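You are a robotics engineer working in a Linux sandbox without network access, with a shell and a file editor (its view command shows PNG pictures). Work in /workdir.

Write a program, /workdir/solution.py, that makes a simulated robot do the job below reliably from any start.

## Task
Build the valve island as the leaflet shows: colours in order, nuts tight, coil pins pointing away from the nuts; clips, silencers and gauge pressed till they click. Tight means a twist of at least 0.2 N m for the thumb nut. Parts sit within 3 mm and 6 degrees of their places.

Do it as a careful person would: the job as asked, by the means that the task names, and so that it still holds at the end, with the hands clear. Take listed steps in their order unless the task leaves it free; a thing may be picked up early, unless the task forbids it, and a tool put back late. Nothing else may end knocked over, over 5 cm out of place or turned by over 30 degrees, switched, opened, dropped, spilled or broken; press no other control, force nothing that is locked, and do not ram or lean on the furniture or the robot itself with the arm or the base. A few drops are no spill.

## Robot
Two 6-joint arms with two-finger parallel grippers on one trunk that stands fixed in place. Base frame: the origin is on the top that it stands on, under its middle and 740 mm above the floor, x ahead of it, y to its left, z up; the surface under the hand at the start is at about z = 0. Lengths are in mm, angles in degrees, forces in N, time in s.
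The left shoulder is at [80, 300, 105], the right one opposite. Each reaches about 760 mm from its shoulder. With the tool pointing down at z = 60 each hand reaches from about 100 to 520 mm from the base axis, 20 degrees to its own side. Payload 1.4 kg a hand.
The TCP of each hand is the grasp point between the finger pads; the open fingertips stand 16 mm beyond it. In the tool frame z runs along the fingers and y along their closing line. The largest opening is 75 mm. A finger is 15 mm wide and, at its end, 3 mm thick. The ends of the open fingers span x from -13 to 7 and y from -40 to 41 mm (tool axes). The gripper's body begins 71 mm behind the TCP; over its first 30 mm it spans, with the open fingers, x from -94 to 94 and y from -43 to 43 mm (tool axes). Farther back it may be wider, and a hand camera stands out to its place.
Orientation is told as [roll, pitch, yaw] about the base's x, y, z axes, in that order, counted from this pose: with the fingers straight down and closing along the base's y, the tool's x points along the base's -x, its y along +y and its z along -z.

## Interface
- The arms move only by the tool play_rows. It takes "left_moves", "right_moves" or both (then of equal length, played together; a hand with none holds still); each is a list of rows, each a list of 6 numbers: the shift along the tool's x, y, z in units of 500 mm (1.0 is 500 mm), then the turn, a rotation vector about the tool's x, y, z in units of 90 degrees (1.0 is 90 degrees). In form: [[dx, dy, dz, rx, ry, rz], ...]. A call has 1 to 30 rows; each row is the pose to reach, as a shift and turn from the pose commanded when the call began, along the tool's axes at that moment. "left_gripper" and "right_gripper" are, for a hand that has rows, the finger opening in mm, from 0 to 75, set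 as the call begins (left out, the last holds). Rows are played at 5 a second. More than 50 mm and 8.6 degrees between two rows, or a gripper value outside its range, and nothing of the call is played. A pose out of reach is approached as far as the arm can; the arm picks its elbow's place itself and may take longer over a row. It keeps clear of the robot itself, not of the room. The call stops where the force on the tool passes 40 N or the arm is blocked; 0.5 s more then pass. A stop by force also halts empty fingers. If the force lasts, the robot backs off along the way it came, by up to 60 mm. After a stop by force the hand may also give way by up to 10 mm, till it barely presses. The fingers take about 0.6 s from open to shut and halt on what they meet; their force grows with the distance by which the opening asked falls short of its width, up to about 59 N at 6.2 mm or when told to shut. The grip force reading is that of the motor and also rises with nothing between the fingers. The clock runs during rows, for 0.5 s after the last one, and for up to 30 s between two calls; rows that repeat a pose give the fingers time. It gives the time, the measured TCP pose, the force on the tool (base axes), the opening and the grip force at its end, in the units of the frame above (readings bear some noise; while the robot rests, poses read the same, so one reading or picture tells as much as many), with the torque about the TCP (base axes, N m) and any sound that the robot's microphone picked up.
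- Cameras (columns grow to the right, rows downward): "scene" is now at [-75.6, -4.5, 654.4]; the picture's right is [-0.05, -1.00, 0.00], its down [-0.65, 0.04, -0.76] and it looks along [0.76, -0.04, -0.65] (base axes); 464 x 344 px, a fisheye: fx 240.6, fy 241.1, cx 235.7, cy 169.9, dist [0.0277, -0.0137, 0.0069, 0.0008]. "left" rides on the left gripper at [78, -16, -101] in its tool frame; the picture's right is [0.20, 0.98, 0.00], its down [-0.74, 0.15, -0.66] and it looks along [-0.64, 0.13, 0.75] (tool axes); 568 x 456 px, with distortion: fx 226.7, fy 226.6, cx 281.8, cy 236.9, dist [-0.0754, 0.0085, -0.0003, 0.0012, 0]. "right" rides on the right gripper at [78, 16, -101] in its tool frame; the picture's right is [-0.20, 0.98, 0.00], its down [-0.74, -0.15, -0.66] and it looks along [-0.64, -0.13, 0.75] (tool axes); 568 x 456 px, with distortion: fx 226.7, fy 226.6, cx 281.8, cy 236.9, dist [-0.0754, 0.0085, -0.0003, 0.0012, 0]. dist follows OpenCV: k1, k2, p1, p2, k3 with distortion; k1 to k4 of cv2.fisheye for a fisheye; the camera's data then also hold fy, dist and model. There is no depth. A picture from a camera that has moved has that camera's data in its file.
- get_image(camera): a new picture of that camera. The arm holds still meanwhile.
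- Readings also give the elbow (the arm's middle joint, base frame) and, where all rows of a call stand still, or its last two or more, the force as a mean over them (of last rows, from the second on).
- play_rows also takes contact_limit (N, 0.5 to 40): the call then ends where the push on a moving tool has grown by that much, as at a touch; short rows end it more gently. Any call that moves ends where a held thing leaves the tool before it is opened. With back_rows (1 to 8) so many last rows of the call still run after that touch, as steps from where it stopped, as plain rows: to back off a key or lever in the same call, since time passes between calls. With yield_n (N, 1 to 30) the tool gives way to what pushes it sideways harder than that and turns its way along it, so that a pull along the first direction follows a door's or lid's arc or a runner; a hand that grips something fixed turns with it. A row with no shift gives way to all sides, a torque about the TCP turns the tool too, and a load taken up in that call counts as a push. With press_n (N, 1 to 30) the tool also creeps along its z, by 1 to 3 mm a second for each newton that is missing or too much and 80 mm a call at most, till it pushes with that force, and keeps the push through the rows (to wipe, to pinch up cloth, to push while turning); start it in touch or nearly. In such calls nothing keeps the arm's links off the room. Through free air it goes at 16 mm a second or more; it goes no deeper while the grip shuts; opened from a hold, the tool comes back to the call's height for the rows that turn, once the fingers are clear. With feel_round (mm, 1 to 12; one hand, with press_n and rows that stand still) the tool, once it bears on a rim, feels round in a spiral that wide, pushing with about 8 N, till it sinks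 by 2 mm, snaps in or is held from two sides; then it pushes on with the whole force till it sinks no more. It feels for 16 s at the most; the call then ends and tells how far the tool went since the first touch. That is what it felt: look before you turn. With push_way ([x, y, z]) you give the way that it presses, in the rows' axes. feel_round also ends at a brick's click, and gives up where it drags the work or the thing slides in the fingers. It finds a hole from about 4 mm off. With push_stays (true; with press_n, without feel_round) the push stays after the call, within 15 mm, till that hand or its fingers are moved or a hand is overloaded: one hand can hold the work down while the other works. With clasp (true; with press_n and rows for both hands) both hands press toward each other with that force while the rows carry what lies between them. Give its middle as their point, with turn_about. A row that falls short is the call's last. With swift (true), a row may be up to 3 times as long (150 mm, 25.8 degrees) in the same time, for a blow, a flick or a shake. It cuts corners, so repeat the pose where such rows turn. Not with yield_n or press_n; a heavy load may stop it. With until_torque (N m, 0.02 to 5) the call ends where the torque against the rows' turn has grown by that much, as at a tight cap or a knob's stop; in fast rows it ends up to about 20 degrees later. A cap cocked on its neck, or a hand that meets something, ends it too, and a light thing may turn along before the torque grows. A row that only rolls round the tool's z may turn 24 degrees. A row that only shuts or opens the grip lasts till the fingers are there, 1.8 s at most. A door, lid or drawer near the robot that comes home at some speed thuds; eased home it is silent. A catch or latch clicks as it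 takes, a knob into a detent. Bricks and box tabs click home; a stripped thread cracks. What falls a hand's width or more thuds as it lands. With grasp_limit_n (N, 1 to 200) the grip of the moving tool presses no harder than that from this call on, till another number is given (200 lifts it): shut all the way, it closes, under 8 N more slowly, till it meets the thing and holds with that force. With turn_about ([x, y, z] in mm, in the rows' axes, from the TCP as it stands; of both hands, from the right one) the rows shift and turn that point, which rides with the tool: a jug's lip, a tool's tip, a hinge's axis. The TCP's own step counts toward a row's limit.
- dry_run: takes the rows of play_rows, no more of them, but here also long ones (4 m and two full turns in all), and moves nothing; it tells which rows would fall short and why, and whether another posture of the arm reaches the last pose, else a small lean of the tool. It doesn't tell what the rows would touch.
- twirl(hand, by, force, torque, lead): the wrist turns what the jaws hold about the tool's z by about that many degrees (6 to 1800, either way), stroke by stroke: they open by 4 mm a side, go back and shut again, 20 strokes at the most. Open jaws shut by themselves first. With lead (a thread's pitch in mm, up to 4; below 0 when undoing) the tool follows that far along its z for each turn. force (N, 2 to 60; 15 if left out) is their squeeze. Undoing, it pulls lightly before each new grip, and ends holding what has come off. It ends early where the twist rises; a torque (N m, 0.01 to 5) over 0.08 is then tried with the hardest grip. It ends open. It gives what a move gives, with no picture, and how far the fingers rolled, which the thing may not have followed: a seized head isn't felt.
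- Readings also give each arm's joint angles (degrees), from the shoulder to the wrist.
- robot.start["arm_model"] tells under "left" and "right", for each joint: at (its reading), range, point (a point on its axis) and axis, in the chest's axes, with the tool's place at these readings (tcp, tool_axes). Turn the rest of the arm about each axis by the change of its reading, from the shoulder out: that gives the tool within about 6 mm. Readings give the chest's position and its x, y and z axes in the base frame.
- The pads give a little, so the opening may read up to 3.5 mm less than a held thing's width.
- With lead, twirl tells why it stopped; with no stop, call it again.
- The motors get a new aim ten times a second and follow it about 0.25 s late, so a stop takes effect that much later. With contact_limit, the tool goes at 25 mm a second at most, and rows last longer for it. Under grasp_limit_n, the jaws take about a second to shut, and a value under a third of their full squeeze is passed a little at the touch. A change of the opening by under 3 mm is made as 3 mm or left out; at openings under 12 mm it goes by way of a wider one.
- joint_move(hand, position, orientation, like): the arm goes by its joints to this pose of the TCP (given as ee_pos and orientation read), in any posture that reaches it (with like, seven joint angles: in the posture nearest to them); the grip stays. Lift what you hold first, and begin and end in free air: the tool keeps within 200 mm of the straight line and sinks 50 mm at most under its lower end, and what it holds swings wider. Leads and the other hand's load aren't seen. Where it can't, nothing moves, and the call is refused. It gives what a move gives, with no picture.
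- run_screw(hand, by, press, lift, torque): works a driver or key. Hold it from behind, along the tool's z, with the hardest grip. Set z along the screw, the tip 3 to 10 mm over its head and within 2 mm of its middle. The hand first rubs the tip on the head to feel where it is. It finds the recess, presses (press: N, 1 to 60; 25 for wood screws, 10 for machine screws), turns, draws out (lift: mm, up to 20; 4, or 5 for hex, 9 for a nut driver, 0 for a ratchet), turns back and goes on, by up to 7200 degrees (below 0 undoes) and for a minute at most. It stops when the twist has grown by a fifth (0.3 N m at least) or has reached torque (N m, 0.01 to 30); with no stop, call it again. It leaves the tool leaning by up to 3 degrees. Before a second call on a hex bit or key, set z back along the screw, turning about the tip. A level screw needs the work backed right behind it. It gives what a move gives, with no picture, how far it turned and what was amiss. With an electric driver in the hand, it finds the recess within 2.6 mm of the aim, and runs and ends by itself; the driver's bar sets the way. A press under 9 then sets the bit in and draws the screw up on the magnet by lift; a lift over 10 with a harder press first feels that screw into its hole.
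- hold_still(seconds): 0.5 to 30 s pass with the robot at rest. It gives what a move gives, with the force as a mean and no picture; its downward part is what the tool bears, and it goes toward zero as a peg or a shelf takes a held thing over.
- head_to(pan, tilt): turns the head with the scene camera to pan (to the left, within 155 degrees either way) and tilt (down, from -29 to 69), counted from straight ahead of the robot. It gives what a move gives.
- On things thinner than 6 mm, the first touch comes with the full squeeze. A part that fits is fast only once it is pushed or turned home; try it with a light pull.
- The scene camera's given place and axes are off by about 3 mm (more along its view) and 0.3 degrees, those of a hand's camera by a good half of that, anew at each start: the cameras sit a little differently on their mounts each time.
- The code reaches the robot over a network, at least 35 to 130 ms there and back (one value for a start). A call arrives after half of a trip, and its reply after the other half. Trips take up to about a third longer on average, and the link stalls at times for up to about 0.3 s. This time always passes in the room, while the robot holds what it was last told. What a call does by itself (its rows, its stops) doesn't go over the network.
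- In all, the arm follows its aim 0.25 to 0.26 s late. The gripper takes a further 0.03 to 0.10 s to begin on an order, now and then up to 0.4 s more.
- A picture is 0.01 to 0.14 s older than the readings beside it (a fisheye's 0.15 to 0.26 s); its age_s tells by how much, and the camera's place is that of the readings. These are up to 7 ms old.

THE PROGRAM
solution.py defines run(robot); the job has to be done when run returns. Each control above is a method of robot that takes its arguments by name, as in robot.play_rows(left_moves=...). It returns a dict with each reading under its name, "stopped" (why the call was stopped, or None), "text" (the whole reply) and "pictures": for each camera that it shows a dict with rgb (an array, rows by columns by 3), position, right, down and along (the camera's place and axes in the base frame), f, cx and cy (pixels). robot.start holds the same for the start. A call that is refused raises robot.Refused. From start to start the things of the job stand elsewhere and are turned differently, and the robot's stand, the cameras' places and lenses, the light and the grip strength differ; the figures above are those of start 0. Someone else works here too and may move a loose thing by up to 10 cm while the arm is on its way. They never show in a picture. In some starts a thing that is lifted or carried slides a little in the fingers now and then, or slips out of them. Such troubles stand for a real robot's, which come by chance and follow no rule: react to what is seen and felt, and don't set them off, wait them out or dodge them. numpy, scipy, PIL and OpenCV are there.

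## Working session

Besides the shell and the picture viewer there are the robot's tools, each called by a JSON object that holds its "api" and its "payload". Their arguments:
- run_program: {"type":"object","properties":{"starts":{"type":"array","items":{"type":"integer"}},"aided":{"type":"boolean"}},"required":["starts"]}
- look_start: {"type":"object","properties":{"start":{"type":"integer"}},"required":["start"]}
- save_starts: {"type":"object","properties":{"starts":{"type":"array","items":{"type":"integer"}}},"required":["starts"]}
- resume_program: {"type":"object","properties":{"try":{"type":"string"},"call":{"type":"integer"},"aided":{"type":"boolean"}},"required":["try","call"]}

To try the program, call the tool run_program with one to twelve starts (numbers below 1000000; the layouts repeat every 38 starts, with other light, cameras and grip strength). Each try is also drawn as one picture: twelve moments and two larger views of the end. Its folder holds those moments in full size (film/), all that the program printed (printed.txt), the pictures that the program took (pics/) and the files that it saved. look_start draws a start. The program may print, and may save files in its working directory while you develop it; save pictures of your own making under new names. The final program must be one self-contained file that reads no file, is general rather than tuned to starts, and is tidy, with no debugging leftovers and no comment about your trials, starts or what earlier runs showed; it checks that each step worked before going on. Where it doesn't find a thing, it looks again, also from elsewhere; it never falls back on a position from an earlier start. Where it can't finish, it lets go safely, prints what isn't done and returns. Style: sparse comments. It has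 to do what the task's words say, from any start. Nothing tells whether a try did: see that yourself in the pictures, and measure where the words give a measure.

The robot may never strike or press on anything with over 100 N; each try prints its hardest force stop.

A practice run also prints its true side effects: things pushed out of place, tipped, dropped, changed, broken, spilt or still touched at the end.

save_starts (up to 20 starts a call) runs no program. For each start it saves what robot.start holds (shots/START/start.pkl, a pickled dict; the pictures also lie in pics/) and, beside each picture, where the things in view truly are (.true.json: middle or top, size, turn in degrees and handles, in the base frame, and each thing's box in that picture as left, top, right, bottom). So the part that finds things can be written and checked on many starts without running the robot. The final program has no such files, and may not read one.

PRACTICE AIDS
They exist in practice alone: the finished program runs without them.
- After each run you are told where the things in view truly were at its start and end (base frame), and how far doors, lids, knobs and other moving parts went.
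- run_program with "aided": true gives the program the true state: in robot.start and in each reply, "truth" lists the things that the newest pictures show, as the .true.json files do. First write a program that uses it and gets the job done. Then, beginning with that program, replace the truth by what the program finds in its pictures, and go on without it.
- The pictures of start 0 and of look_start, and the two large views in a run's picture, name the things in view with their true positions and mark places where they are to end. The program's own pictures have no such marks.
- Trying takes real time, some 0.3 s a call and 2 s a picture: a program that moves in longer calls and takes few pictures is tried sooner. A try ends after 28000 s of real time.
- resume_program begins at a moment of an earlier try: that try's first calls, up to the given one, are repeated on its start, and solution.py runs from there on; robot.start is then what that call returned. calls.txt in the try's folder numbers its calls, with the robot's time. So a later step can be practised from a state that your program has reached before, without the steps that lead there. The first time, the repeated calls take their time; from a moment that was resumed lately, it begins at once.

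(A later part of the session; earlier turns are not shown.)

View /workdir/v/a.png

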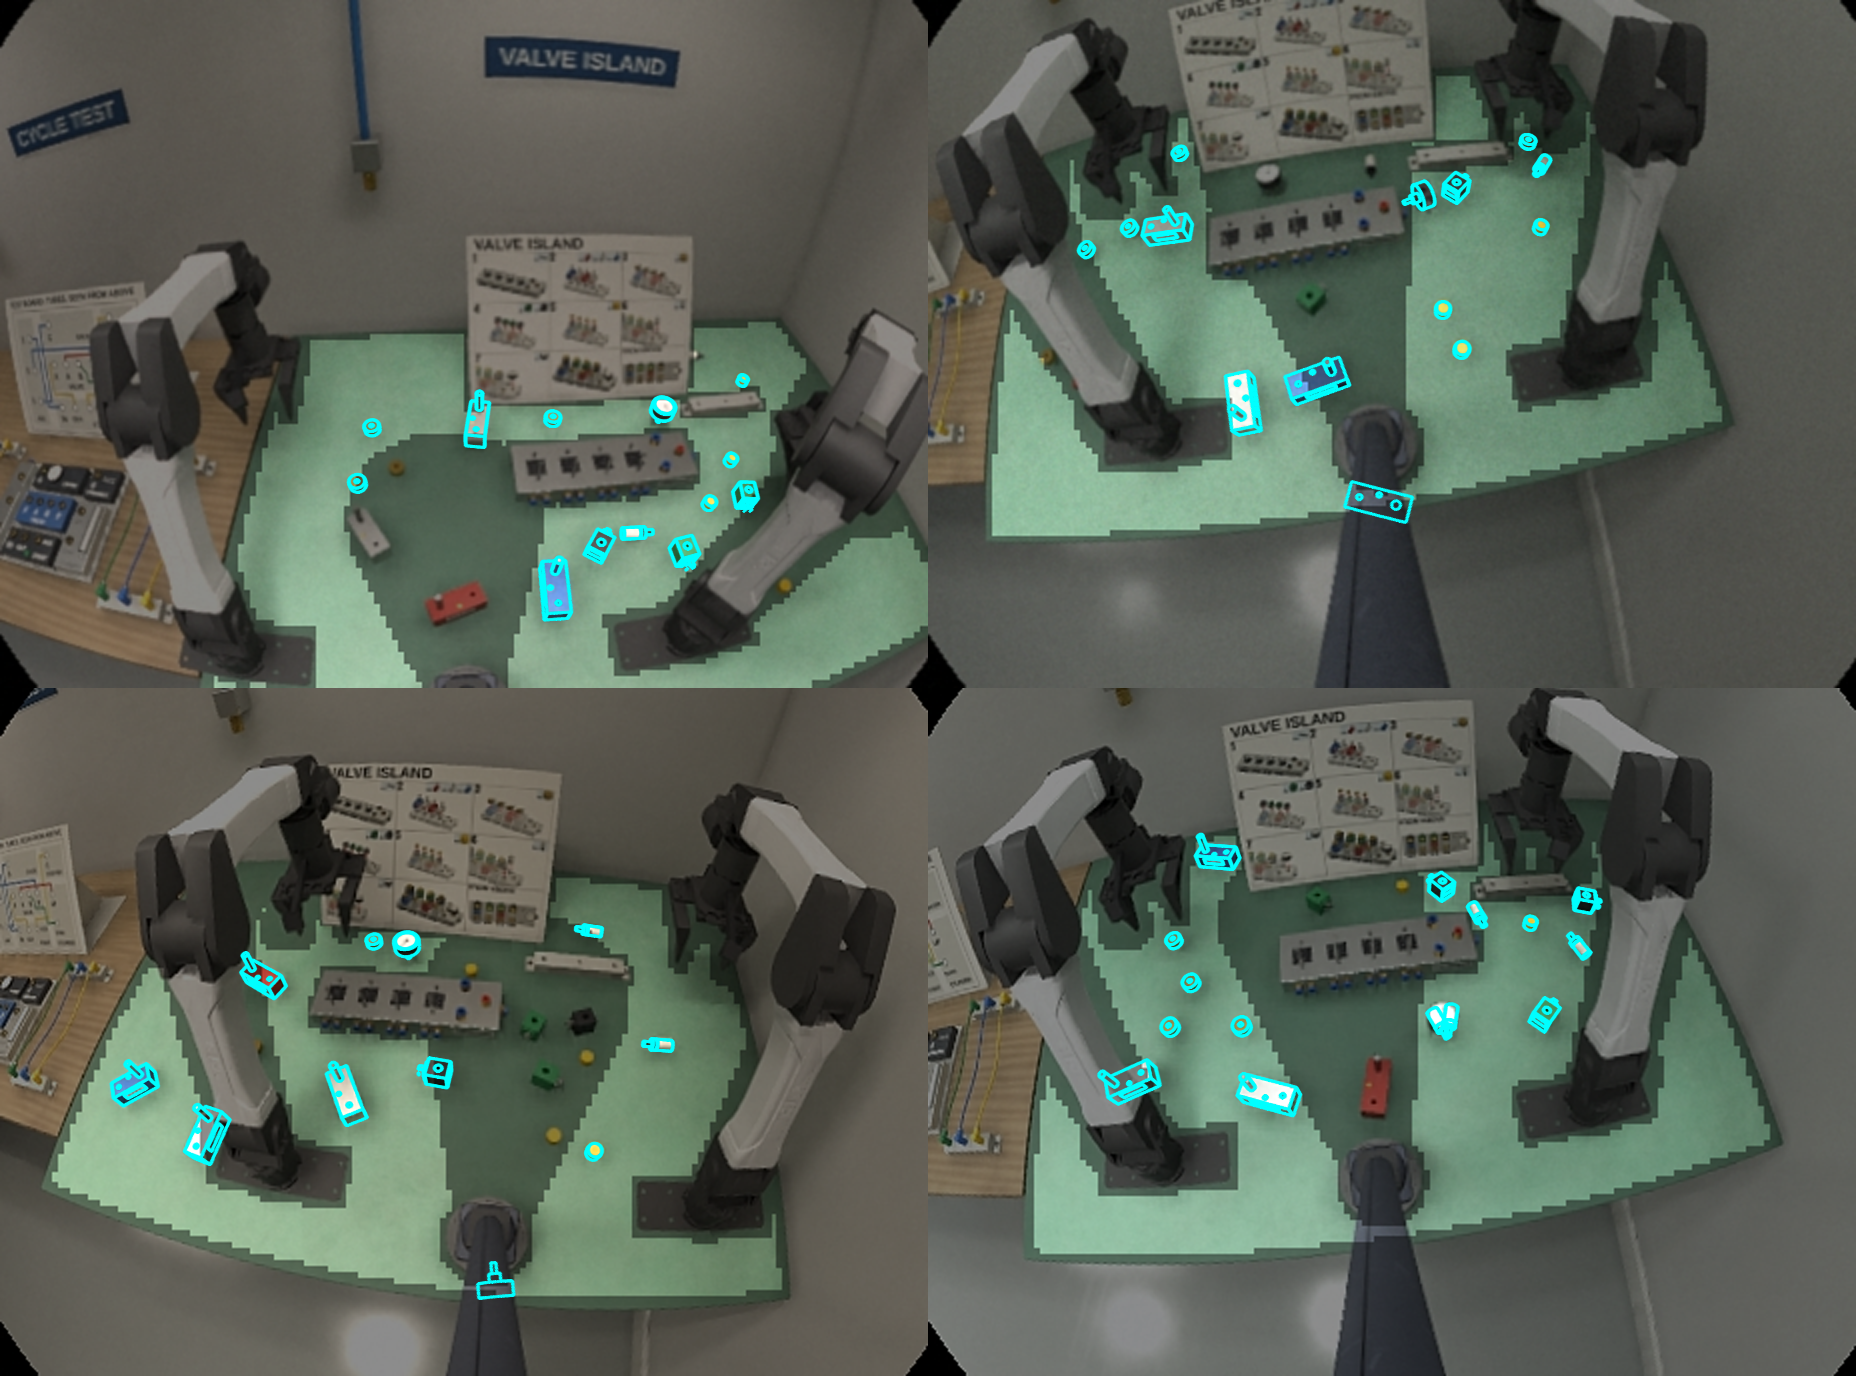

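```bash
cd /workdir && ls && wc -l src/*.py && cat src/a_geom.py src/b_shape.py src/c_parts.py
```

```text
an1.py
an10.py
an11.py
an12.py
an13.py
an14.py
an2.py
an3.py
an4.py
an5.py
an6.py
an7.py
an8.py
an9.py
build.py
cal.pkl
cam0.py
col.pkl
dev.py
e1.py
e2.py
e3.py
kin_chk.py
lib0.py
man.pkl
man38.pkl
man_cams.pkl
mock0.py
pics
rec.py
runs
shots
solution.py
src
start0
tools.py
tr.py
v
x1.py
   87 src/a_geom.py
  132 src/b_shape.py
  113 src/c_parts.py
  155 src/d_view.py
   59 src/e_kin.py
   72 src/f_bench.py
  107 src/g_space.py
  192 src/h_arm.py
  173 src/i_detect.py
 1090 total
"""Builds the valve island: valves, thumb nuts, coils, clips, silencers, gauge."""
import functools
import itertools

import cv2
import numpy as np
from scipy.optimize import linear_sum_assignment
from scipy.spatial.transform import Rotation

# ---------------------------------------------------------------- frames (mm, degrees)

EX, EY, EZ = np.eye(3)
norm = np.linalg.norm


def turn(vector):
    out = np.eye(4)
    out[:3, :3] = cv2.Rodrigues(np.radians(np.asarray(vector, float)))[0]
    return out


def turn_of(T):
    return Rotation.from_matrix(T[:3, :3]).as_rotvec(degrees=True)


def rx(a):
    return turn([a, 0, 0])


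def ry(a):
    return turn([0, a, 0])


def rz(a):
    return turn([0, 0, a])


def shift(x, y=None, z=0.0):
    out = np.eye(4)
    out[:3, 3] = x if y is None else (x, y, z)
    return out


def inv(T):
    out = np.eye(4)
    out[:3, :3] = T[:3, :3].T
    out[:3, 3] = -T[:3, :3].T @ T[:3, 3]
    return out


def apply(T, points):
    return np.asarray(points, float) @ T[:3, :3].T + T[:3, 3]


def nudge(T, step):
    """T moved by a shift and a turn along its own axes."""
    return T @ shift(step[:3]) @ turn(step[3:])


def gap(A, B):
    """The step that takes A to B, along A's axes."""
    D = inv(A) @ B
    return np.r_[D[:3, 3], turn_of(D)]


def unit(v):
    return v / (norm(v, axis=-1, keepdims=True) + 1e-12)


def wrap(a):
    return (a + 180.0) % 360.0 - 180.0


def bearing(v):
    return np.degrees(np.arctan2(v[1], v[0]))


def angle(u, v):
    return np.degrees(np.arccos(np.clip(unit(u) @ unit(v), -1, 1)))


def swing(u, v):
    """The smallest turn that takes direction u to v."""
    axis = np.cross(u, v)
    return turn(unit(axis if norm(axis) > 1e-9 else np.cross(u, (0.3, 0.5, 0.7))) * angle(u, v))


# ---------------------------------------------------------------- solids

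MAT, STEEL, DARK, RED, BLUE, GREEN, YELLOW, BRASS, WHITE, MIRROR, HOLE = range(11)
PAINT = np.array([(110, 160, 125), (195, 195, 190), (45, 45, 45), (195, 50, 45), (45, 100, 190), (30, 120, 62),
                  (225, 175, 25), (165, 130, 45), (225, 222, 212), (125, 140, 125), (15, 15, 15)], float)
FACES = [(0, 2, 6, 4), (1, 5, 7, 3), (0, 4, 5, 1), (2, 3, 7, 6), (0, 1, 3, 2), (4, 6, 7, 5)]


def block(corners, paint, side=None, lines=True):
    return dict(corners=np.array(corners, float), paint=paint, side=paint if side is None else side, lines=lines)


def box(x, y, z, paint, side=None, lines=True):
    return block(list(itertools.product(x, y, z)), paint, side, lines)


def rod(foot, length, radius, paint, axis=EZ, lines=True):
    return dict(foot=np.array(foot, float), length=length, radius=radius, axis=np.array(axis, float), paint=paint,
                lines=lines)


def placed(T, s):
    if 'corners' in s:
        return dict(s, corners=apply(T, s['corners']))
    return dict(s, foot=apply(T, s['foot']), axis=T[:3, :3] @ s['axis'])


class Shape:
    """Blocks and rods; very thin ones stand for labels and holes."""

    def __init__(self, solids, spacing=2.5):
        self.solids, self.spacing = solids, spacing
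        self.blocks = [s for s in solids if 'corners' in s]
        self.rods = [s for s in solids if 'foot' in s]
        rims = [self._block_edges(s) for s in self.blocks] + [self._rod_edges(s) for s in self.rods]
        self.rims = np.concatenate([r for r, s in zip(rims, self.blocks + self.rods) if s['lines']] or rims)
        for s, rim in zip(self.blocks + self.rods, rims):
            s['spots'] = rim[:, 0]
        spots = np.concatenate(rims)[:, 0]
        self.low, self.high = spots.min(0), spots.max(0)
        self.middle = (self.low + self.high) / 2
        self.radius = norm(spots - self.middle, axis=1).max()

    def _steps(self, length, least=1):
        n = max(least, int(length / self.spacing + 0.437))
        return (np.arange(n) + 0.5) / n

    def _block_edges(self, s):
        c = s['corners']
        normals = unit(np.array([np.cross(c[f[2]] - c[f[0]], c[f[3]] - c[f[1]]) for f in FACES]))
        centres = c[np.array(FACES)].mean(1)
        normals *= np.sign(((centres - c.mean(0)) * normals).sum(1))[:, None]
        s['normals'], s['offsets'] = normals, (centres * normals).sum(1)
        depth = s['offsets'] - normals @ c.mean(0)
        flat = [k for k in range(6) if depth[k] < 0.2]
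        outer = max(flat, key=lambda k: s['offsets'][k] if k > 1 else k) if flat else None
        out = []
        for i, j in itertools.combinations(range(6), 2):
            ends = sorted(set(FACES[i]) & set(FACES[j]))
            if len(ends) == 2 and (outer is None or outer in (i, j)):
                a, b = c[ends]
                pair = normals[[i, j]] if outer is None else normals[[outer, outer]]
                out += [(a + t * (b - a), unit(b - a), *pair) for t in self._steps(norm(b - a))]
        return np.array(out)

    def _rod_edges(self, s):
        w = s['axis']
        u = unit(np.cross(w, [0.3, 0.5, 0.7]))
        a = 2 * np.pi * self._steps(2 * np.pi * s['radius'], 12)[:, None]
        out, along = np.cos(a) * u + np.sin(a) * np.cross(w, u), np.cos(a) * np.cross(w, u) - np.sin(a) * u
        up, ring = np.tile(w, (len(a), 1)), s['foot'] + s['radius'] * out
        if s['length'] < 0.4:
            return np.stack([ring + s['length'] * w, along, up, up], 1)
        return np.concatenate([np.stack([ring + s['length'] * w, along, up, out], 1),
                               np.stack([ring, along, -up, out], 1)])

    def outline(self, eye):
        """Points and tangents of all edges and rod contours, and which of them face the eye."""
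        r = self.rims
        facing = (np.einsum('nkj,nj->nk', r[:, 2:], unit(eye - r[:, 0])) > 0.05).any(1)
        points, tangents, shown = [r[:, 0]], [r[:, 1]], [facing]
        for s in self.rods:
            if s['lines'] and s['length'] >= 2:
                w, d = s['axis'], eye - s['foot']
                d = d - (d @ w) * w
                k = min(s['radius'] / (norm(d) + 1e-9), 1.0)
                line = s['foot'] + s['length'] * self._steps(s['length'])[:, None] * w
                for side in (-1, 1):
                    points.append(line + s['radius'] * (k * unit(d) + side * np.sqrt(1 - k * k) * np.cross(w, unit(d))))
                    tangents.append(np.tile(w, (len(line), 1)))
                    shown.append(np.full(len(line), k < 0.5))
        return np.concatenate(points), np.concatenate(tangents), np.concatenate(shown)

    def cast(self, eye, rays):
        """Distance along each unit ray to the first solid, and the paint there."""
        depth, paint = np.full(len(rays), np.inf), np.zeros(len(rays), int)
        to = self.middle - eye
        close = np.flatnonzero(to @ to - np.maximum(rays @ to, 0) ** 2 < (self.radius + 1) ** 2)
        if not len(close):
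            return depth, paint
        rays, best, colour = rays[close], depth[close], paint[close]
        for s in self.blocks:
            slope = rays @ s['normals'].T + 1e-12
            t = (s['offsets'] - s['normals'] @ eye) / slope
            entry = np.where(slope < 0, t, -np.inf)
            near = entry.max(1)
            hit = (near < np.where(slope > 0, t, np.inf).min(1)) & (near > 0) & (near < best)
            best[hit], colour[hit] = near[hit], np.where(entry[hit].argmax(1) == 1, s['paint'], s['side'])
        for s in self.rods:
            o = eye - s['foot']
            oz, dz = o @ s['axis'], rays @ s['axis'] + 1e-12
            a, b = 1 - dz * dz + 1e-12, rays @ o - oz * dz
            square = b * b - a * (o @ o - oz * oz - s['radius'] ** 2)
            root = np.sqrt(np.maximum(square, 0))
            t0, t1 = -oz / dz, (s['length'] - oz) / dz
            near = np.maximum((-b - root) / a, np.minimum(t0, t1))
            hit = (square > 0) & (near < np.minimum((-b + root) / a, np.maximum(t0, t1))) & (near > 0) & (near < best)
            best[hit], colour[hit] = near[hit], s['paint']
        depth[close], paint[close] = best, colour
        return depth, paint


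def cast(bodies, eye, rays):
    """First hit among (shape, pose) pairs: distance, paint and index of the body."""
    depth, paint, index = np.full(len(rays), np.inf), np.zeros(len(rays), int), np.full(len(rays), -1)
    for k, (shape, pose) in enumerate(bodies):
        d, p = shape.cast(apply(inv(pose), eye), rays @ pose[:3, :3])
        hit = d < depth
        depth[hit], paint[hit], index[hit] = d[hit], p[hit], k
    return depth, paint, index




# ---------------------------------------------------------------- the kit

STATIONS = 114.9 - 54.0 * np.arange(4)
DECK, STUD_X, STUD_TOP, TUBE_X, TUBE_TOP = 32.0, -24.0, 76.5, 22.0, 100.5
PORTS = [(28.0, -92.1, BLUE), (-28.0, -92.1, BLUE), (0.0, -127.0, RED)]
PORT_TOP = 46.2


def manifold_shape():
    solids = [box((-44.5, 44.5), (-149.5, 149.5), (3.6, DECK), STEEL, MIRROR)]
    for y in STATIONS:
        solids += [box((-15.6, 13.9), (y - 14.7, y + 14.7), (DECK, DECK + 0.1), DARK),
                   rod((STUD_X, y, DECK), STUD_TOP - DECK, 2.9, MIRROR), rod((TUBE_X, y, DECK), 7.7, 2.9, MIRROR)]
        for d in (-10, 10):
            solids += [rod((-44.5, y + d, 14.5), 6.2, 7, BRASS, -EX, lines=False),
                       rod((-50.7, y + d, 14.5), 5, 5.9, BLUE, -EX)]
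    solids.append(rod((0, -149.5, 16), 11, 7, BLUE, -EY, lines=False))
    for x, y, paint in PORTS:
        less = float(paint == RED)
        solids += [rod((x, y, DECK), 11.6, 8.3 - less, BRASS), rod((x, y, DECK + 11.6), 2.6, 7.9 - less, paint),
                   rod((x, y, PORT_TOP), 0.1, 3.9 - less, HOLE)]
    return Shape(solids)


def valve_shape(paint):
    labels = [box((-20, 20.8), sorted((16 * s, 16.1 * s)), (11, 24), WHITE) for s in (-1, 1)]
    return Shape([box((-38, 38), (-16, 16), (0, 30), paint, MIRROR if paint == STEEL else paint),
                  rod((TUBE_X, 0, 30), 38.5, 4.9, MIRROR), rod((STUD_X, 0, 30), 0.1, 3.15, HOLE),
                  rod((-1.5, 8.7, 30), 0.3, 2.7, YELLOW), *labels], 1.8)


def coil_shape(paint):
    pins = [box((19.8, 29.2), (y - 0.4, y + 0.4), (9, 15.3), STEEL) for y in (-5.6, 5.6)]
    return Shape([box((-15, 17), (-14, 14), (0, 30), paint), box((17, 19.8), (-10, 10), (4, 25.6), paint),
                  rod((0, 0, 30), 0.1, 5.25, HOLE), rod((0, 0, 0), 0.1, 5.25, HOLE, -EZ), *pins,
                  box((19.8, 29.2), (-3.1, 3.1), (21.6, 22.4), STEEL),
                  box((-15.1, -15), (-11, 11), (12, 23.5), WHITE)], 1.5)


MANIFOLD = manifold_shape()
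NUT = Shape([rod((0, 0, 0), 6, 7, BRASS), rod((0, 0, 6), 12, 13, BRASS), rod((0, 0, 18), 0.1, 3.1, HOLE),
             rod((0, 0, 0), 0.1, 3.1, HOLE, -EZ)], 1.5)
CLIP = Shape([rod((0, 0, 0), 14, 10, YELLOW), rod((0, 0, 0), 0.1, 5, HOLE, -EZ)], 1.5)
SILENCER = Shape([rod((0, 0, 0), 13.2, 4, DARK), rod((0, 0, 13.2), 7.3, 9, DARK), rod((0, 0, 20.5), 26.5, 8.8, WHITE)],
                 1.5)
GAUGE = Shape([rod((0, 0, 0), 14, 3, BRASS), rod((0, 0, 14), 11, 7, BRASS), rod((0, 0, 25), 18, 21, DARK),
               rod((0, 0, 43), 0.1, 18.8, WHITE)], 1.8)
LEAFLET = Shape([box((0, 1), (-210.5, 210.5), (0, 300), WHITE)], 8)
RAIL = Shape([box((-15, 15), (-78, 78), (0, 19), WHITE), box((-11, 11), (-92, 92), (0, 2), WHITE)]
             + [rod((0, y, 19), 0.1, 4 if y else 3, HOLE) for y in (-62, 0, 62)], 3)
STAND = Shape([rod((0, 0, 0), 25, 52, DARK), rod((0, 0, 0), 520, 30, DARK)]
              + [box((22, 98), (y - 102, y + 102), (0, 8), DARK) for y in (-300, 300)]
              + [rod((60, y, 0), 140, 44, DARK) for y in (-300, 300)], 40)


class Kind:
    """A sort of part. rests: how it can lie, the usual ways first. holds: (point, closing line, width)."""

    def __init__(self, name, shape, paint, turned, tips, usual, holds):
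        self.name, self.shape, self.paint, self.turned, self.usual, self.holds = name, shape, paint, turned, usual, holds
        self.rests = []
        for tip in tips:
            spots = apply(tip, shape.rims[:, 0])
            middle = (spots.min(0) + spots.max(0)) / 2
            self.rests.append(shift(-middle[0], -middle[1], -spots[:, 2].min()) @ tip)

    def yaws(self, rest, step):
        return [0] if self.turned and abs(self.rests[rest][2, 2]) > 0.9 else range(0, 360, step)


def valve_kind(name, paint):
    return Kind(name + ' valve', valve_shape(paint), paint, False, [rx(0), rx(90), rx(-90), ry(90), ry(-90)], 1,
                [((0, 0, 13), EY, 32), ((-14, 0, 13), EY, 32), ((TUBE_X, 0, 50), EX, 9.8)])


def coil_kind(name, paint):
    return Kind(name + ' coil', coil_shape(paint), paint, False, [rx(0), rx(90), rx(-90), ry(-90), rx(180)], 1,
                [((0, 0, 14), EY, 28), ((1, 0, 15), EZ, 30)])


VALVES = {name: valve_kind(name, paint) for name, paint in (('blue', BLUE), ('silver', STEEL), ('red', RED))}
COILS = {name: coil_kind(name, paint) for name, paint in (('black', DARK), ('green', GREEN))}
THUMB_NUT = Kind('thumb nut', NUT, BRASS, True, [rx(0), ry(90), rx(180)], 1, [((0, 0, 12), EY, 26)])
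COIL_CLIP = Kind('clip', CLIP, YELLOW, True, [rx(0), ry(90), rx(180)], 1, [((0, 0, 9), EY, 20)])
PLUG_SILENCER = Kind('silencer', SILENCER, WHITE, True, [ry(90), rx(0), rx(180)], 1, [((0, 0, 33), EY, 17.6)])
PLUG_GAUGE = Kind('gauge', GAUGE, DARK, True, [rx(0), ry(90), rx(180)], 2, [((0, 0, 33), EY, 42)])
KINDS = [*VALVES.values(), *COILS.values(), THUMB_NUT, COIL_CLIP, PLUG_SILENCER, PLUG_GAUGE]

TIP = 14.3


def finger_piece(side, width, *levels):
    """A piece of a finger between two levels, each (z, back x, front x, inner y, outer y)."""
    return block([(level[1 + i], side * (width / 2 + level[3 + j]), level[0])
                  for i in (0, 1) for j in (0, 1) for level in levels], DARK)


@functools.lru_cache(maxsize=64)
def fingers(width):
    """The fingers as the hand's camera sees them."""
    rib = [(-62.3, -1.7, 6.3, 0, 25.2), (-54.5, -1.7, 6.3, 0, 25.2), (-12.3, -1.7, 6.3, 0, 7.6),
           (TIP, -1.7, 6.3, 0, 2.85)]
    plate = [(-34.1, -47.8, -1.7, 2, 5), (TIP, -6.6, -1.7, 0, 2.85)]
    return Shape([finger_piece(side, width, *pair) for side in (-1, 1) for pair in (*zip(rib, rib[1:]), plate)], 3)


@functools.lru_cache(maxsize=64)
def finger_screen(width):
    """All that the fingers may hide."""
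    levels = [(-72, -94, 7.5, 0, 27), (-54.5, -78, 7, 0, 26), (-12.3, -29.5, 6.6, 0, 8), (TIP + 0.3, -6.9, 6.6, 0, 3.2)]
    return Shape([finger_piece(side, width, *pair) for side in (-1, 1) for pair in zip(levels, levels[1:])], 20)
```

```bash
cd /workdir && cat src/d_view.py src/e_kin.py src/f_bench.py
```

```text
# ---------------------------------------------------------------- pictures


class View:
    """A picture, its lens and the camera's pose."""

    def __init__(self, picture):
        self.rgb = np.asarray(picture['rgb'], np.float32)
        self.size = np.array(self.rgb.shape[1::-1])
        self.focus = np.array([picture['f'], picture.get('fy', picture['f'])], float)
        self.centre = np.array([picture['cx'], picture['cy']], float)
        self.dist = np.r_[np.asarray(picture.get('dist', []), float), np.zeros(5)]
        self.fisheye = picture.get('model') == 'fisheye'
        u, _, vt = np.linalg.svd(np.array([picture['right'], picture['down'], picture['along']], float).T)
        self.pose = shift(picture['position'])
        self.pose[:3, :3] = u @ vt
        self.blind = np.zeros(self.rgb.shape[:2], np.uint8)

    def lens(self, local):
        d = self.dist
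        if self.fisheye:
            r = norm(local[..., :2], axis=-1) + 1e-9
            t = np.arctan2(r, local[..., 2])
            flat = local[..., :2] * (t * np.polyval([d[3], d[2], d[1], d[0], 1], t * t) / r)[..., None]
        else:
            x, y = np.moveaxis(local[..., :2] / np.maximum(local[..., 2:], 1.0), -1, 0)
            r2 = x * x + y * y
            k = np.polyval([d[4], d[1], d[0], 1], r2)
            flat = np.stack([x * k + 2 * d[2] * x * y + d[3] * (r2 + 2 * x * x),
                             y * k + d[2] * (r2 + 2 * y * y) + 2 * d[3] * x * y], -1)
        return np.clip(flat * self.focus + self.centre, -9e3, 9e3)

    def pixels(self, points):
        return self.lens(apply(inv(self.pose), points))

    def rays(self, pixels):
        K = np.array([[self.focus[0], 0, self.centre[0]], [0, self.focus[1], self.centre[1]], [0, 0, 1]])
        pixels = np.asarray(pixels, float).reshape(-1, 1, 2)
        if self.fisheye:
            flat = cv2.fisheye.undistortPoints(pixels, K, self.dist[:4])
        else:
            flat = cv2.undistortPointsIter(pixels, K, self.dist[:5], None, None, (3, 20, 1e-4))
        return unit(np.c_[flat[:, 0], np.ones(len(flat))]) @ self.pose[:3, :3].T

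    def at_height(self, pixels, z):
        rays, eye = self.rays(pixels), self.pose[:3, 3]
        return eye + rays * ((z - eye[2]) / np.minimum(rays[:, 2], -0.05))[:, None]

    def inside(self, pixels, border=3):
        ok = ((pixels >= border) & (pixels <= self.size - 1 - border)).all(-1)
        return ok & (nearest(self.blind, pixels) == 0)


def nearest(image, pixels):
    p = np.rint(pixels).astype(int)
    return image[np.clip(p[..., 1], 0, image.shape[0] - 1), np.clip(p[..., 0], 0, image.shape[1] - 1)]


def sample(image, pixels):
    grid = pixels.reshape(-1, pixels.shape[-2], 2).astype(np.float32)
    out = cv2.remap(image, grid, None, cv2.INTER_LINEAR, borderMode=cv2.BORDER_REPLICATE)
    return out.reshape(pixels.shape[:-1] + image.shape[2:])


def tone(rgb):
    """Colour as brightness (played down) and two ratios, which shade leaves alone."""
    v = np.log(rgb + 18.0)
    return np.stack([0.55 * v.mean(-1), v[..., 0] - v[..., 1], v[..., 2] - v[..., 1]], -1)


class Edges:
    """The edges of a shape that a view shows, with the change of colour expected across them."""

    def __init__(self, view, shape, pose, others=(), silhouette=False):
        eye = view.pose[:3, 3]
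        points, tangents, shown = shape.outline(apply(inv(pose), eye))
        world = apply(pose, points)
        pixels = view.pixels(world)
        ids = np.flatnonzero(shown & view.inside(pixels))
        world, pixels, tangents = world[ids], pixels[ids], tangents[ids] @ pose[:3, :3].T
        along = view.pixels(world + 0.1 * tangents) - pixels
        reach = norm(world - eye, axis=1)
        rays = (world - eye) / reach[:, None]
        aside = unit(np.cross(rays, tangents))
        normals = unit(along[:, ::-1] * [-1, 1])
        aside *= np.sign(((view.pixels(world + 0.1 * aside) - pixels) * normals).sum(1))[:, None]
        step = 1.3 / view.focus[0] * aside
        depth, paint, body = cast([(shape, pose), *others], eye, unit(np.concatenate([rays, rays - step, rays + step])))
        depth, paint, body = depth.reshape(3, -1), paint.reshape(3, -1), body.reshape(3, -1)
        hidden = (depth[0] < reach - 1.0) | ((body[1:] > 0) & (depth[1:] < reach - 4)).any(0)
        keep = ~hidden & (body[1:] == 0).any(0) & (norm(np.cross(rays, tangents), axis=1) > 0.25)
        if silhouette:
            keep &= (body[1:] != 0).any(0)
        self.ids, self.points, self.pixels, self.normals = ids[keep], points[ids[keep]], pixels[keep], normals[keep]
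        self.paint, self.body = paint[1:, keep], body[1:, keep]
        change = tone(PAINT[self.paint[1]]) - tone(PAINT[self.paint[0]])
        change[(self.paint == HOLE).any(0), 1:] = 0
        self.sure = (self.paint != MIRROR).all(0) & (norm(change, axis=1) > 0.15)
        self.change = unit(change)
        self.weight = np.where(self.sure, 1.0, 0.4) * np.clip(norm(along[keep], axis=1) * 10 * shape.spacing / 3, 0.1, 1)

    def profile(self, view, pixels, reach):
        """Edge strength, and plain contrast, at half-pixel steps along each normal."""
        steps = np.arange(-reach - 1, reach + 1.1, 0.5)
        line = pixels[:, None] + steps[None, :, None] * self.normals[:, None]
        side = self.normals[:, None, ::-1] * [-1, 1]
        colours = sum(sample(view.rgb, line + k * side) for k in (-0.8, 0, 0.8)) / 3
        tones = tone(colours)
        change = tones[:, 4:] - tones[:, :-4]
        size = norm(change, axis=2)
        agree = np.einsum('nsk,nk->ns', change, self.change) / (size + 1e-9)
        size *= np.where(self.sure[:, None], np.clip(0.35 + agree, 0.0, 1), 1)
        return steps[2:-2], size, norm(colours[:, 3:-1] - colours[:, 1:-3], axis=2)

    def match(self, view, pixels, reach):
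        """Offset of the best picture edge from each point, and how much it is to be trusted."""
        steps, size, contrast = self.profile(view, pixels, reach)
        inner = contrast[:, 1:-1]
        peak = (inner >= contrast[:, :-2]) & (inner > contrast[:, 2:])
        strength = size[:, 1:-1] / (size[:, 1:-1] + 0.12) * (size[:, 1:-1] > 0.035)
        k = (peak * strength * np.exp(-0.5 * (steps[1:-1] / (0.8 * reach)) ** 2)).argmax(1)
        rows = np.arange(len(k))
        a, b, c = contrast[rows, k], contrast[rows, k + 1], contrast[rows, k + 2]
        offset = steps[k + 1] + 0.25 * (a - c) / np.minimum(a - 2 * b + c, -1e-6) * peak[rows, k]
        return offset, peak[rows, k] * strength[rows, k]


class Fit:
    """A shape's pose refined on a view's edges. spread: 6 deviations of the guess, along its own axes."""

    def __init__(self, view, shape, guess, spread, others=(), reaches=(6, 4, 3, 2, 2), start=None, silhouette=False):
        self.pose, self.score, self.count = (guess if start is None else start), 0.0, 0
        spread = np.asarray(spread, float)
        prior = np.diag(1 / spread ** 2) if spread.ndim == 1 else np.linalg.inv(spread)
        self.info = prior
        for reach in reaches:
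            edges = Edges(view, shape, self.pose, others, silhouette)
            self.count = len(edges.ids)
            if self.count < 8:
                self.score = 0.0
                return
            offset, trust = edges.match(view, edges.pixels, reach)
            J = np.stack([((view.pixels(apply(nudge(self.pose, 0.01 * e), edges.points)) - edges.pixels)
                           * edges.normals).sum(1) * 100 for e in np.eye(6)], 1)
            step, drift = np.zeros(6), gap(guess, self.pose)
            for width in np.linspace(reach, max(reach / 3, 0.8), 5):
                w = edges.weight * trust / (1 + ((offset - J @ step) / width) ** 2) ** 2 / (0.35 * reach) ** 2
                self.info = J.T @ (w[:, None] * J) + prior
                step = np.linalg.solve(self.info, J.T @ (w * offset) - prior @ drift)
            self.pose = nudge(self.pose, step)
            good = np.minimum(trust * 2, 1) * np.exp(-0.5 * ((offset - J @ step) / 0.8) ** 2)
            self.score = float(good @ edges.weight / edges.weight.sum())
            self.edges, self.good = edges, good




# ---------------------------------------------------------------- arm geometry

DOWN = np.diag([-1.0, 1.0, -1.0, 1.0])
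TOOL = DOWN @ shift(44.0, 0.0, 166.3)
AXES = (2, 1, 1, 1, 0, 2)
LOWEST, HIGHEST = np.array([-150, -88, 10, -88, -88, -118.0]), np.array([150, 118, 172, 88, 88, 118.0])


def base_of(side):
    return np.array([60.0, 300.0 * side, 105.0])


def chain(side, q):
    """The frames of the six joints and of the TCP. side: 1 left, -1 right."""
    steps = (shift(base_of(side)) @ rz(q[0]), shift(20, 0) @ ry(q[1]), shift(0, 0, 264) @ ry(q[2]),
             shift(-60, 0, 245) @ ry(q[3] - 180), shift(0, 0, -74) @ rx(q[4]), rz(q[5]), TOOL)
    return list(itertools.accumulate(steps, np.matmul))


def jacobian(frames):
    """Shift (mm) and turn (degrees) of the TCP in base axes, for a degree at each joint."""
    axes = np.array([f[:3, k] for f, k in zip(frames, AXES)])
    arms = frames[6][:3, 3] - np.array([f[:3, 3] for f in frames[:6]])
    return np.r_[np.radians(np.cross(axes, arms)).T, axes.T]


def solve_joints(side, T):
    """Joint angles for a TCP pose, or None where it is too far."""
    wrist = apply(T, (-44.0, 0.0, -166.3)) - base_of(side)
    heading = bearing(wrist)
    M = rz(-heading) @ T @ DOWN
    pitch = np.arctan2(M[0, 2], M[2, 2])
    out, up = np.hypot(wrist[0], wrist[1]) - 20 + 74 * np.sin(pitch), wrist[2] + 74 * np.cos(pitch)
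    fore = np.hypot(60, 245)
    cosine = (out * out + up * up - 264 ** 2 - fore ** 2) / (2 * 264 * fore)
    if abs(cosine) > 1:
        return None
    bend = np.arccos(cosine)
    lean = np.arctan2(out, up) - np.arctan2(fore * np.sin(bend), 264 + fore * cosine)
    elbow = bend + np.arctan2(60, 245)
    return np.r_[heading, np.degrees([lean, elbow, pitch + np.pi - lean - elbow, -np.arcsin(np.clip(M[1, 2], -1, 1)),
                                      np.arctan2(M[1, 0], M[1, 1])])]


def leeway(q):
    """Degrees left to the nearest joint limit."""
    return -99.0 if q is None else float(min((q - LOWEST).min(), (HIGHEST - q).min()))


def pose_from(position, orientation):
    T = shift(position)
    T[:3, :3] = Rotation.from_euler('xyz', orientation, degrees=True).as_matrix()
    return T @ DOWN


def orientation_of(T):
    return Rotation.from_matrix((T @ DOWN)[:3, :3]).as_euler('xyz', degrees=True).tolist()


# ---------------------------------------------------------------- the bench

CELL, PLAN_X, PLAN_Y = 3.0, np.arange(-150, 800, 3.0), np.arange(-950, 950, 3.0)


def plan_view(view, z):
    """The picture as seen from above at height z (rows along x), and where it has data."""
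    points = np.stack([*np.meshgrid(PLAN_X, PLAN_Y, indexing='ij'), np.full((len(PLAN_X), len(PLAN_Y)), z)], -1)
    pixels = view.pixels(points)
    return sample(view.rgb, pixels), view.inside(pixels)


def guess_poses(view, shape, z, yaws, count=3):
    """Likely poses of a shape that lies flat, from its look at height z."""
    plan = tone(plan_view(view, z)[0]).astype(np.float32)
    half = int(shape.radius / CELL) + 8
    grid = (np.stack(np.mgrid[-half:half + 1, -half:half + 1], -1) * CELL).reshape(-1, 2)
    eye = np.array([0, 0, 1e4])
    paint = shape.cast(eye, unit(np.c_[grid, np.full(len(grid), z)] - eye))[1].reshape(2 * half + 1, -1)
    look = tone(PAINT[np.where(paint == MIRROR, STEEL, paint)]).astype(np.float32)
    plan = cv2.copyMakeBorder(plan, half, half, half, half, cv2.BORDER_REPLICATE)
    found = []
    for yaw in yaws:
        turned = cv2.warpAffine(look, cv2.getRotationMatrix2D((half, half), float(yaw), 1), look.shape[:2],
                                borderMode=cv2.BORDER_REPLICATE)
        rows, columns = (np.flatnonzero((norm(turned - turned[0, 0], axis=2) > 0.05).any(k)) for k in (1, 0))
        a, b = max(rows[0] - 8, 0), max(columns[0] - 8, 0)
        match = cv2.matchTemplate(plan[a:plan.shape[0] - a, b:plan.shape[1] - b],
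                                  turned[a:len(turned) - a, b:len(turned) - b], cv2.TM_CCOEFF_NORMED)
        for _ in range(count):
            _, score, _, (j, i) = cv2.minMaxLoc(match)
            found.append((score, shift(PLAN_X[i], PLAN_Y[j]) @ rz(yaw)))
            cv2.circle(match, (j, i), 8, -1, -1)
    return [pose for _, pose in sorted(found, key=lambda f: -f[0])[:2 * count]]


def find_manifold(view):
    fits = [Fit(view, MANIFOLD, pose, [15, 15, 1, 0.1, 0.1, 5], reaches=(4, 3, 2, 1.5, 1.5))
            for pose in guess_poses(view, MANIFOLD, DECK, range(-30, 31, 5))]
    return max(fits, key=lambda fit: fit.score)


def mat_colour(view):
    """The mat's colour: the commonest green in the picture."""
    tones = tone(view.rgb[view.blind == 0])
    green = (tones[:, 1] < -0.12) & (tones[:, 2] < -0.03) & (tones[:, 0] > 2.2)
    return np.median(view.rgb[view.blind == 0][green], 0) if green.sum() > 500 else PAINT[MAT]


def find_mat(views):
    """The mat's bounds along x and y."""
    mat = 0
    for view in views:
        plan, known = plan_view(view, 0.0)
        mat = mat + known * (norm((tone(plan) - tone(mat_colour(view)))[..., 1:], axis=2) < 0.13)
    mat = cv2.morphologyEx((mat > 0).astype(np.uint8), cv2.MORPH_OPEN, np.ones((5, 5)))
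    rows, columns = (np.flatnonzero(mat.sum(k) > 40) for k in (1, 0))
    return np.array([PLAN_X[rows[[0, -1]]], PLAN_Y[columns[[0, -1]]]])


def find_leaflet(view, manifold):
    fits = [Fit(view, LEAFLET, manifold @ shift(x, y, 4) @ ry(30), [25, 25, 25, 3, 0.5, 3], reaches=(6, 4, 3, 2))
            for x in (150, 180) for y in range(-120, 121, 30)]
    return max(fits, key=lambda fit: fit.score)


def find_rail(view):
    fits = [Fit(view, RAIL, pose, [12, 12, 1, 0.1, 0.1, 5], reaches=(3, 2, 1.5))
            for pose in guess_poses(view, RAIL, 19.0, range(-10, 11, 5))]
    return max(fits, key=lambda fit: fit.score)
```

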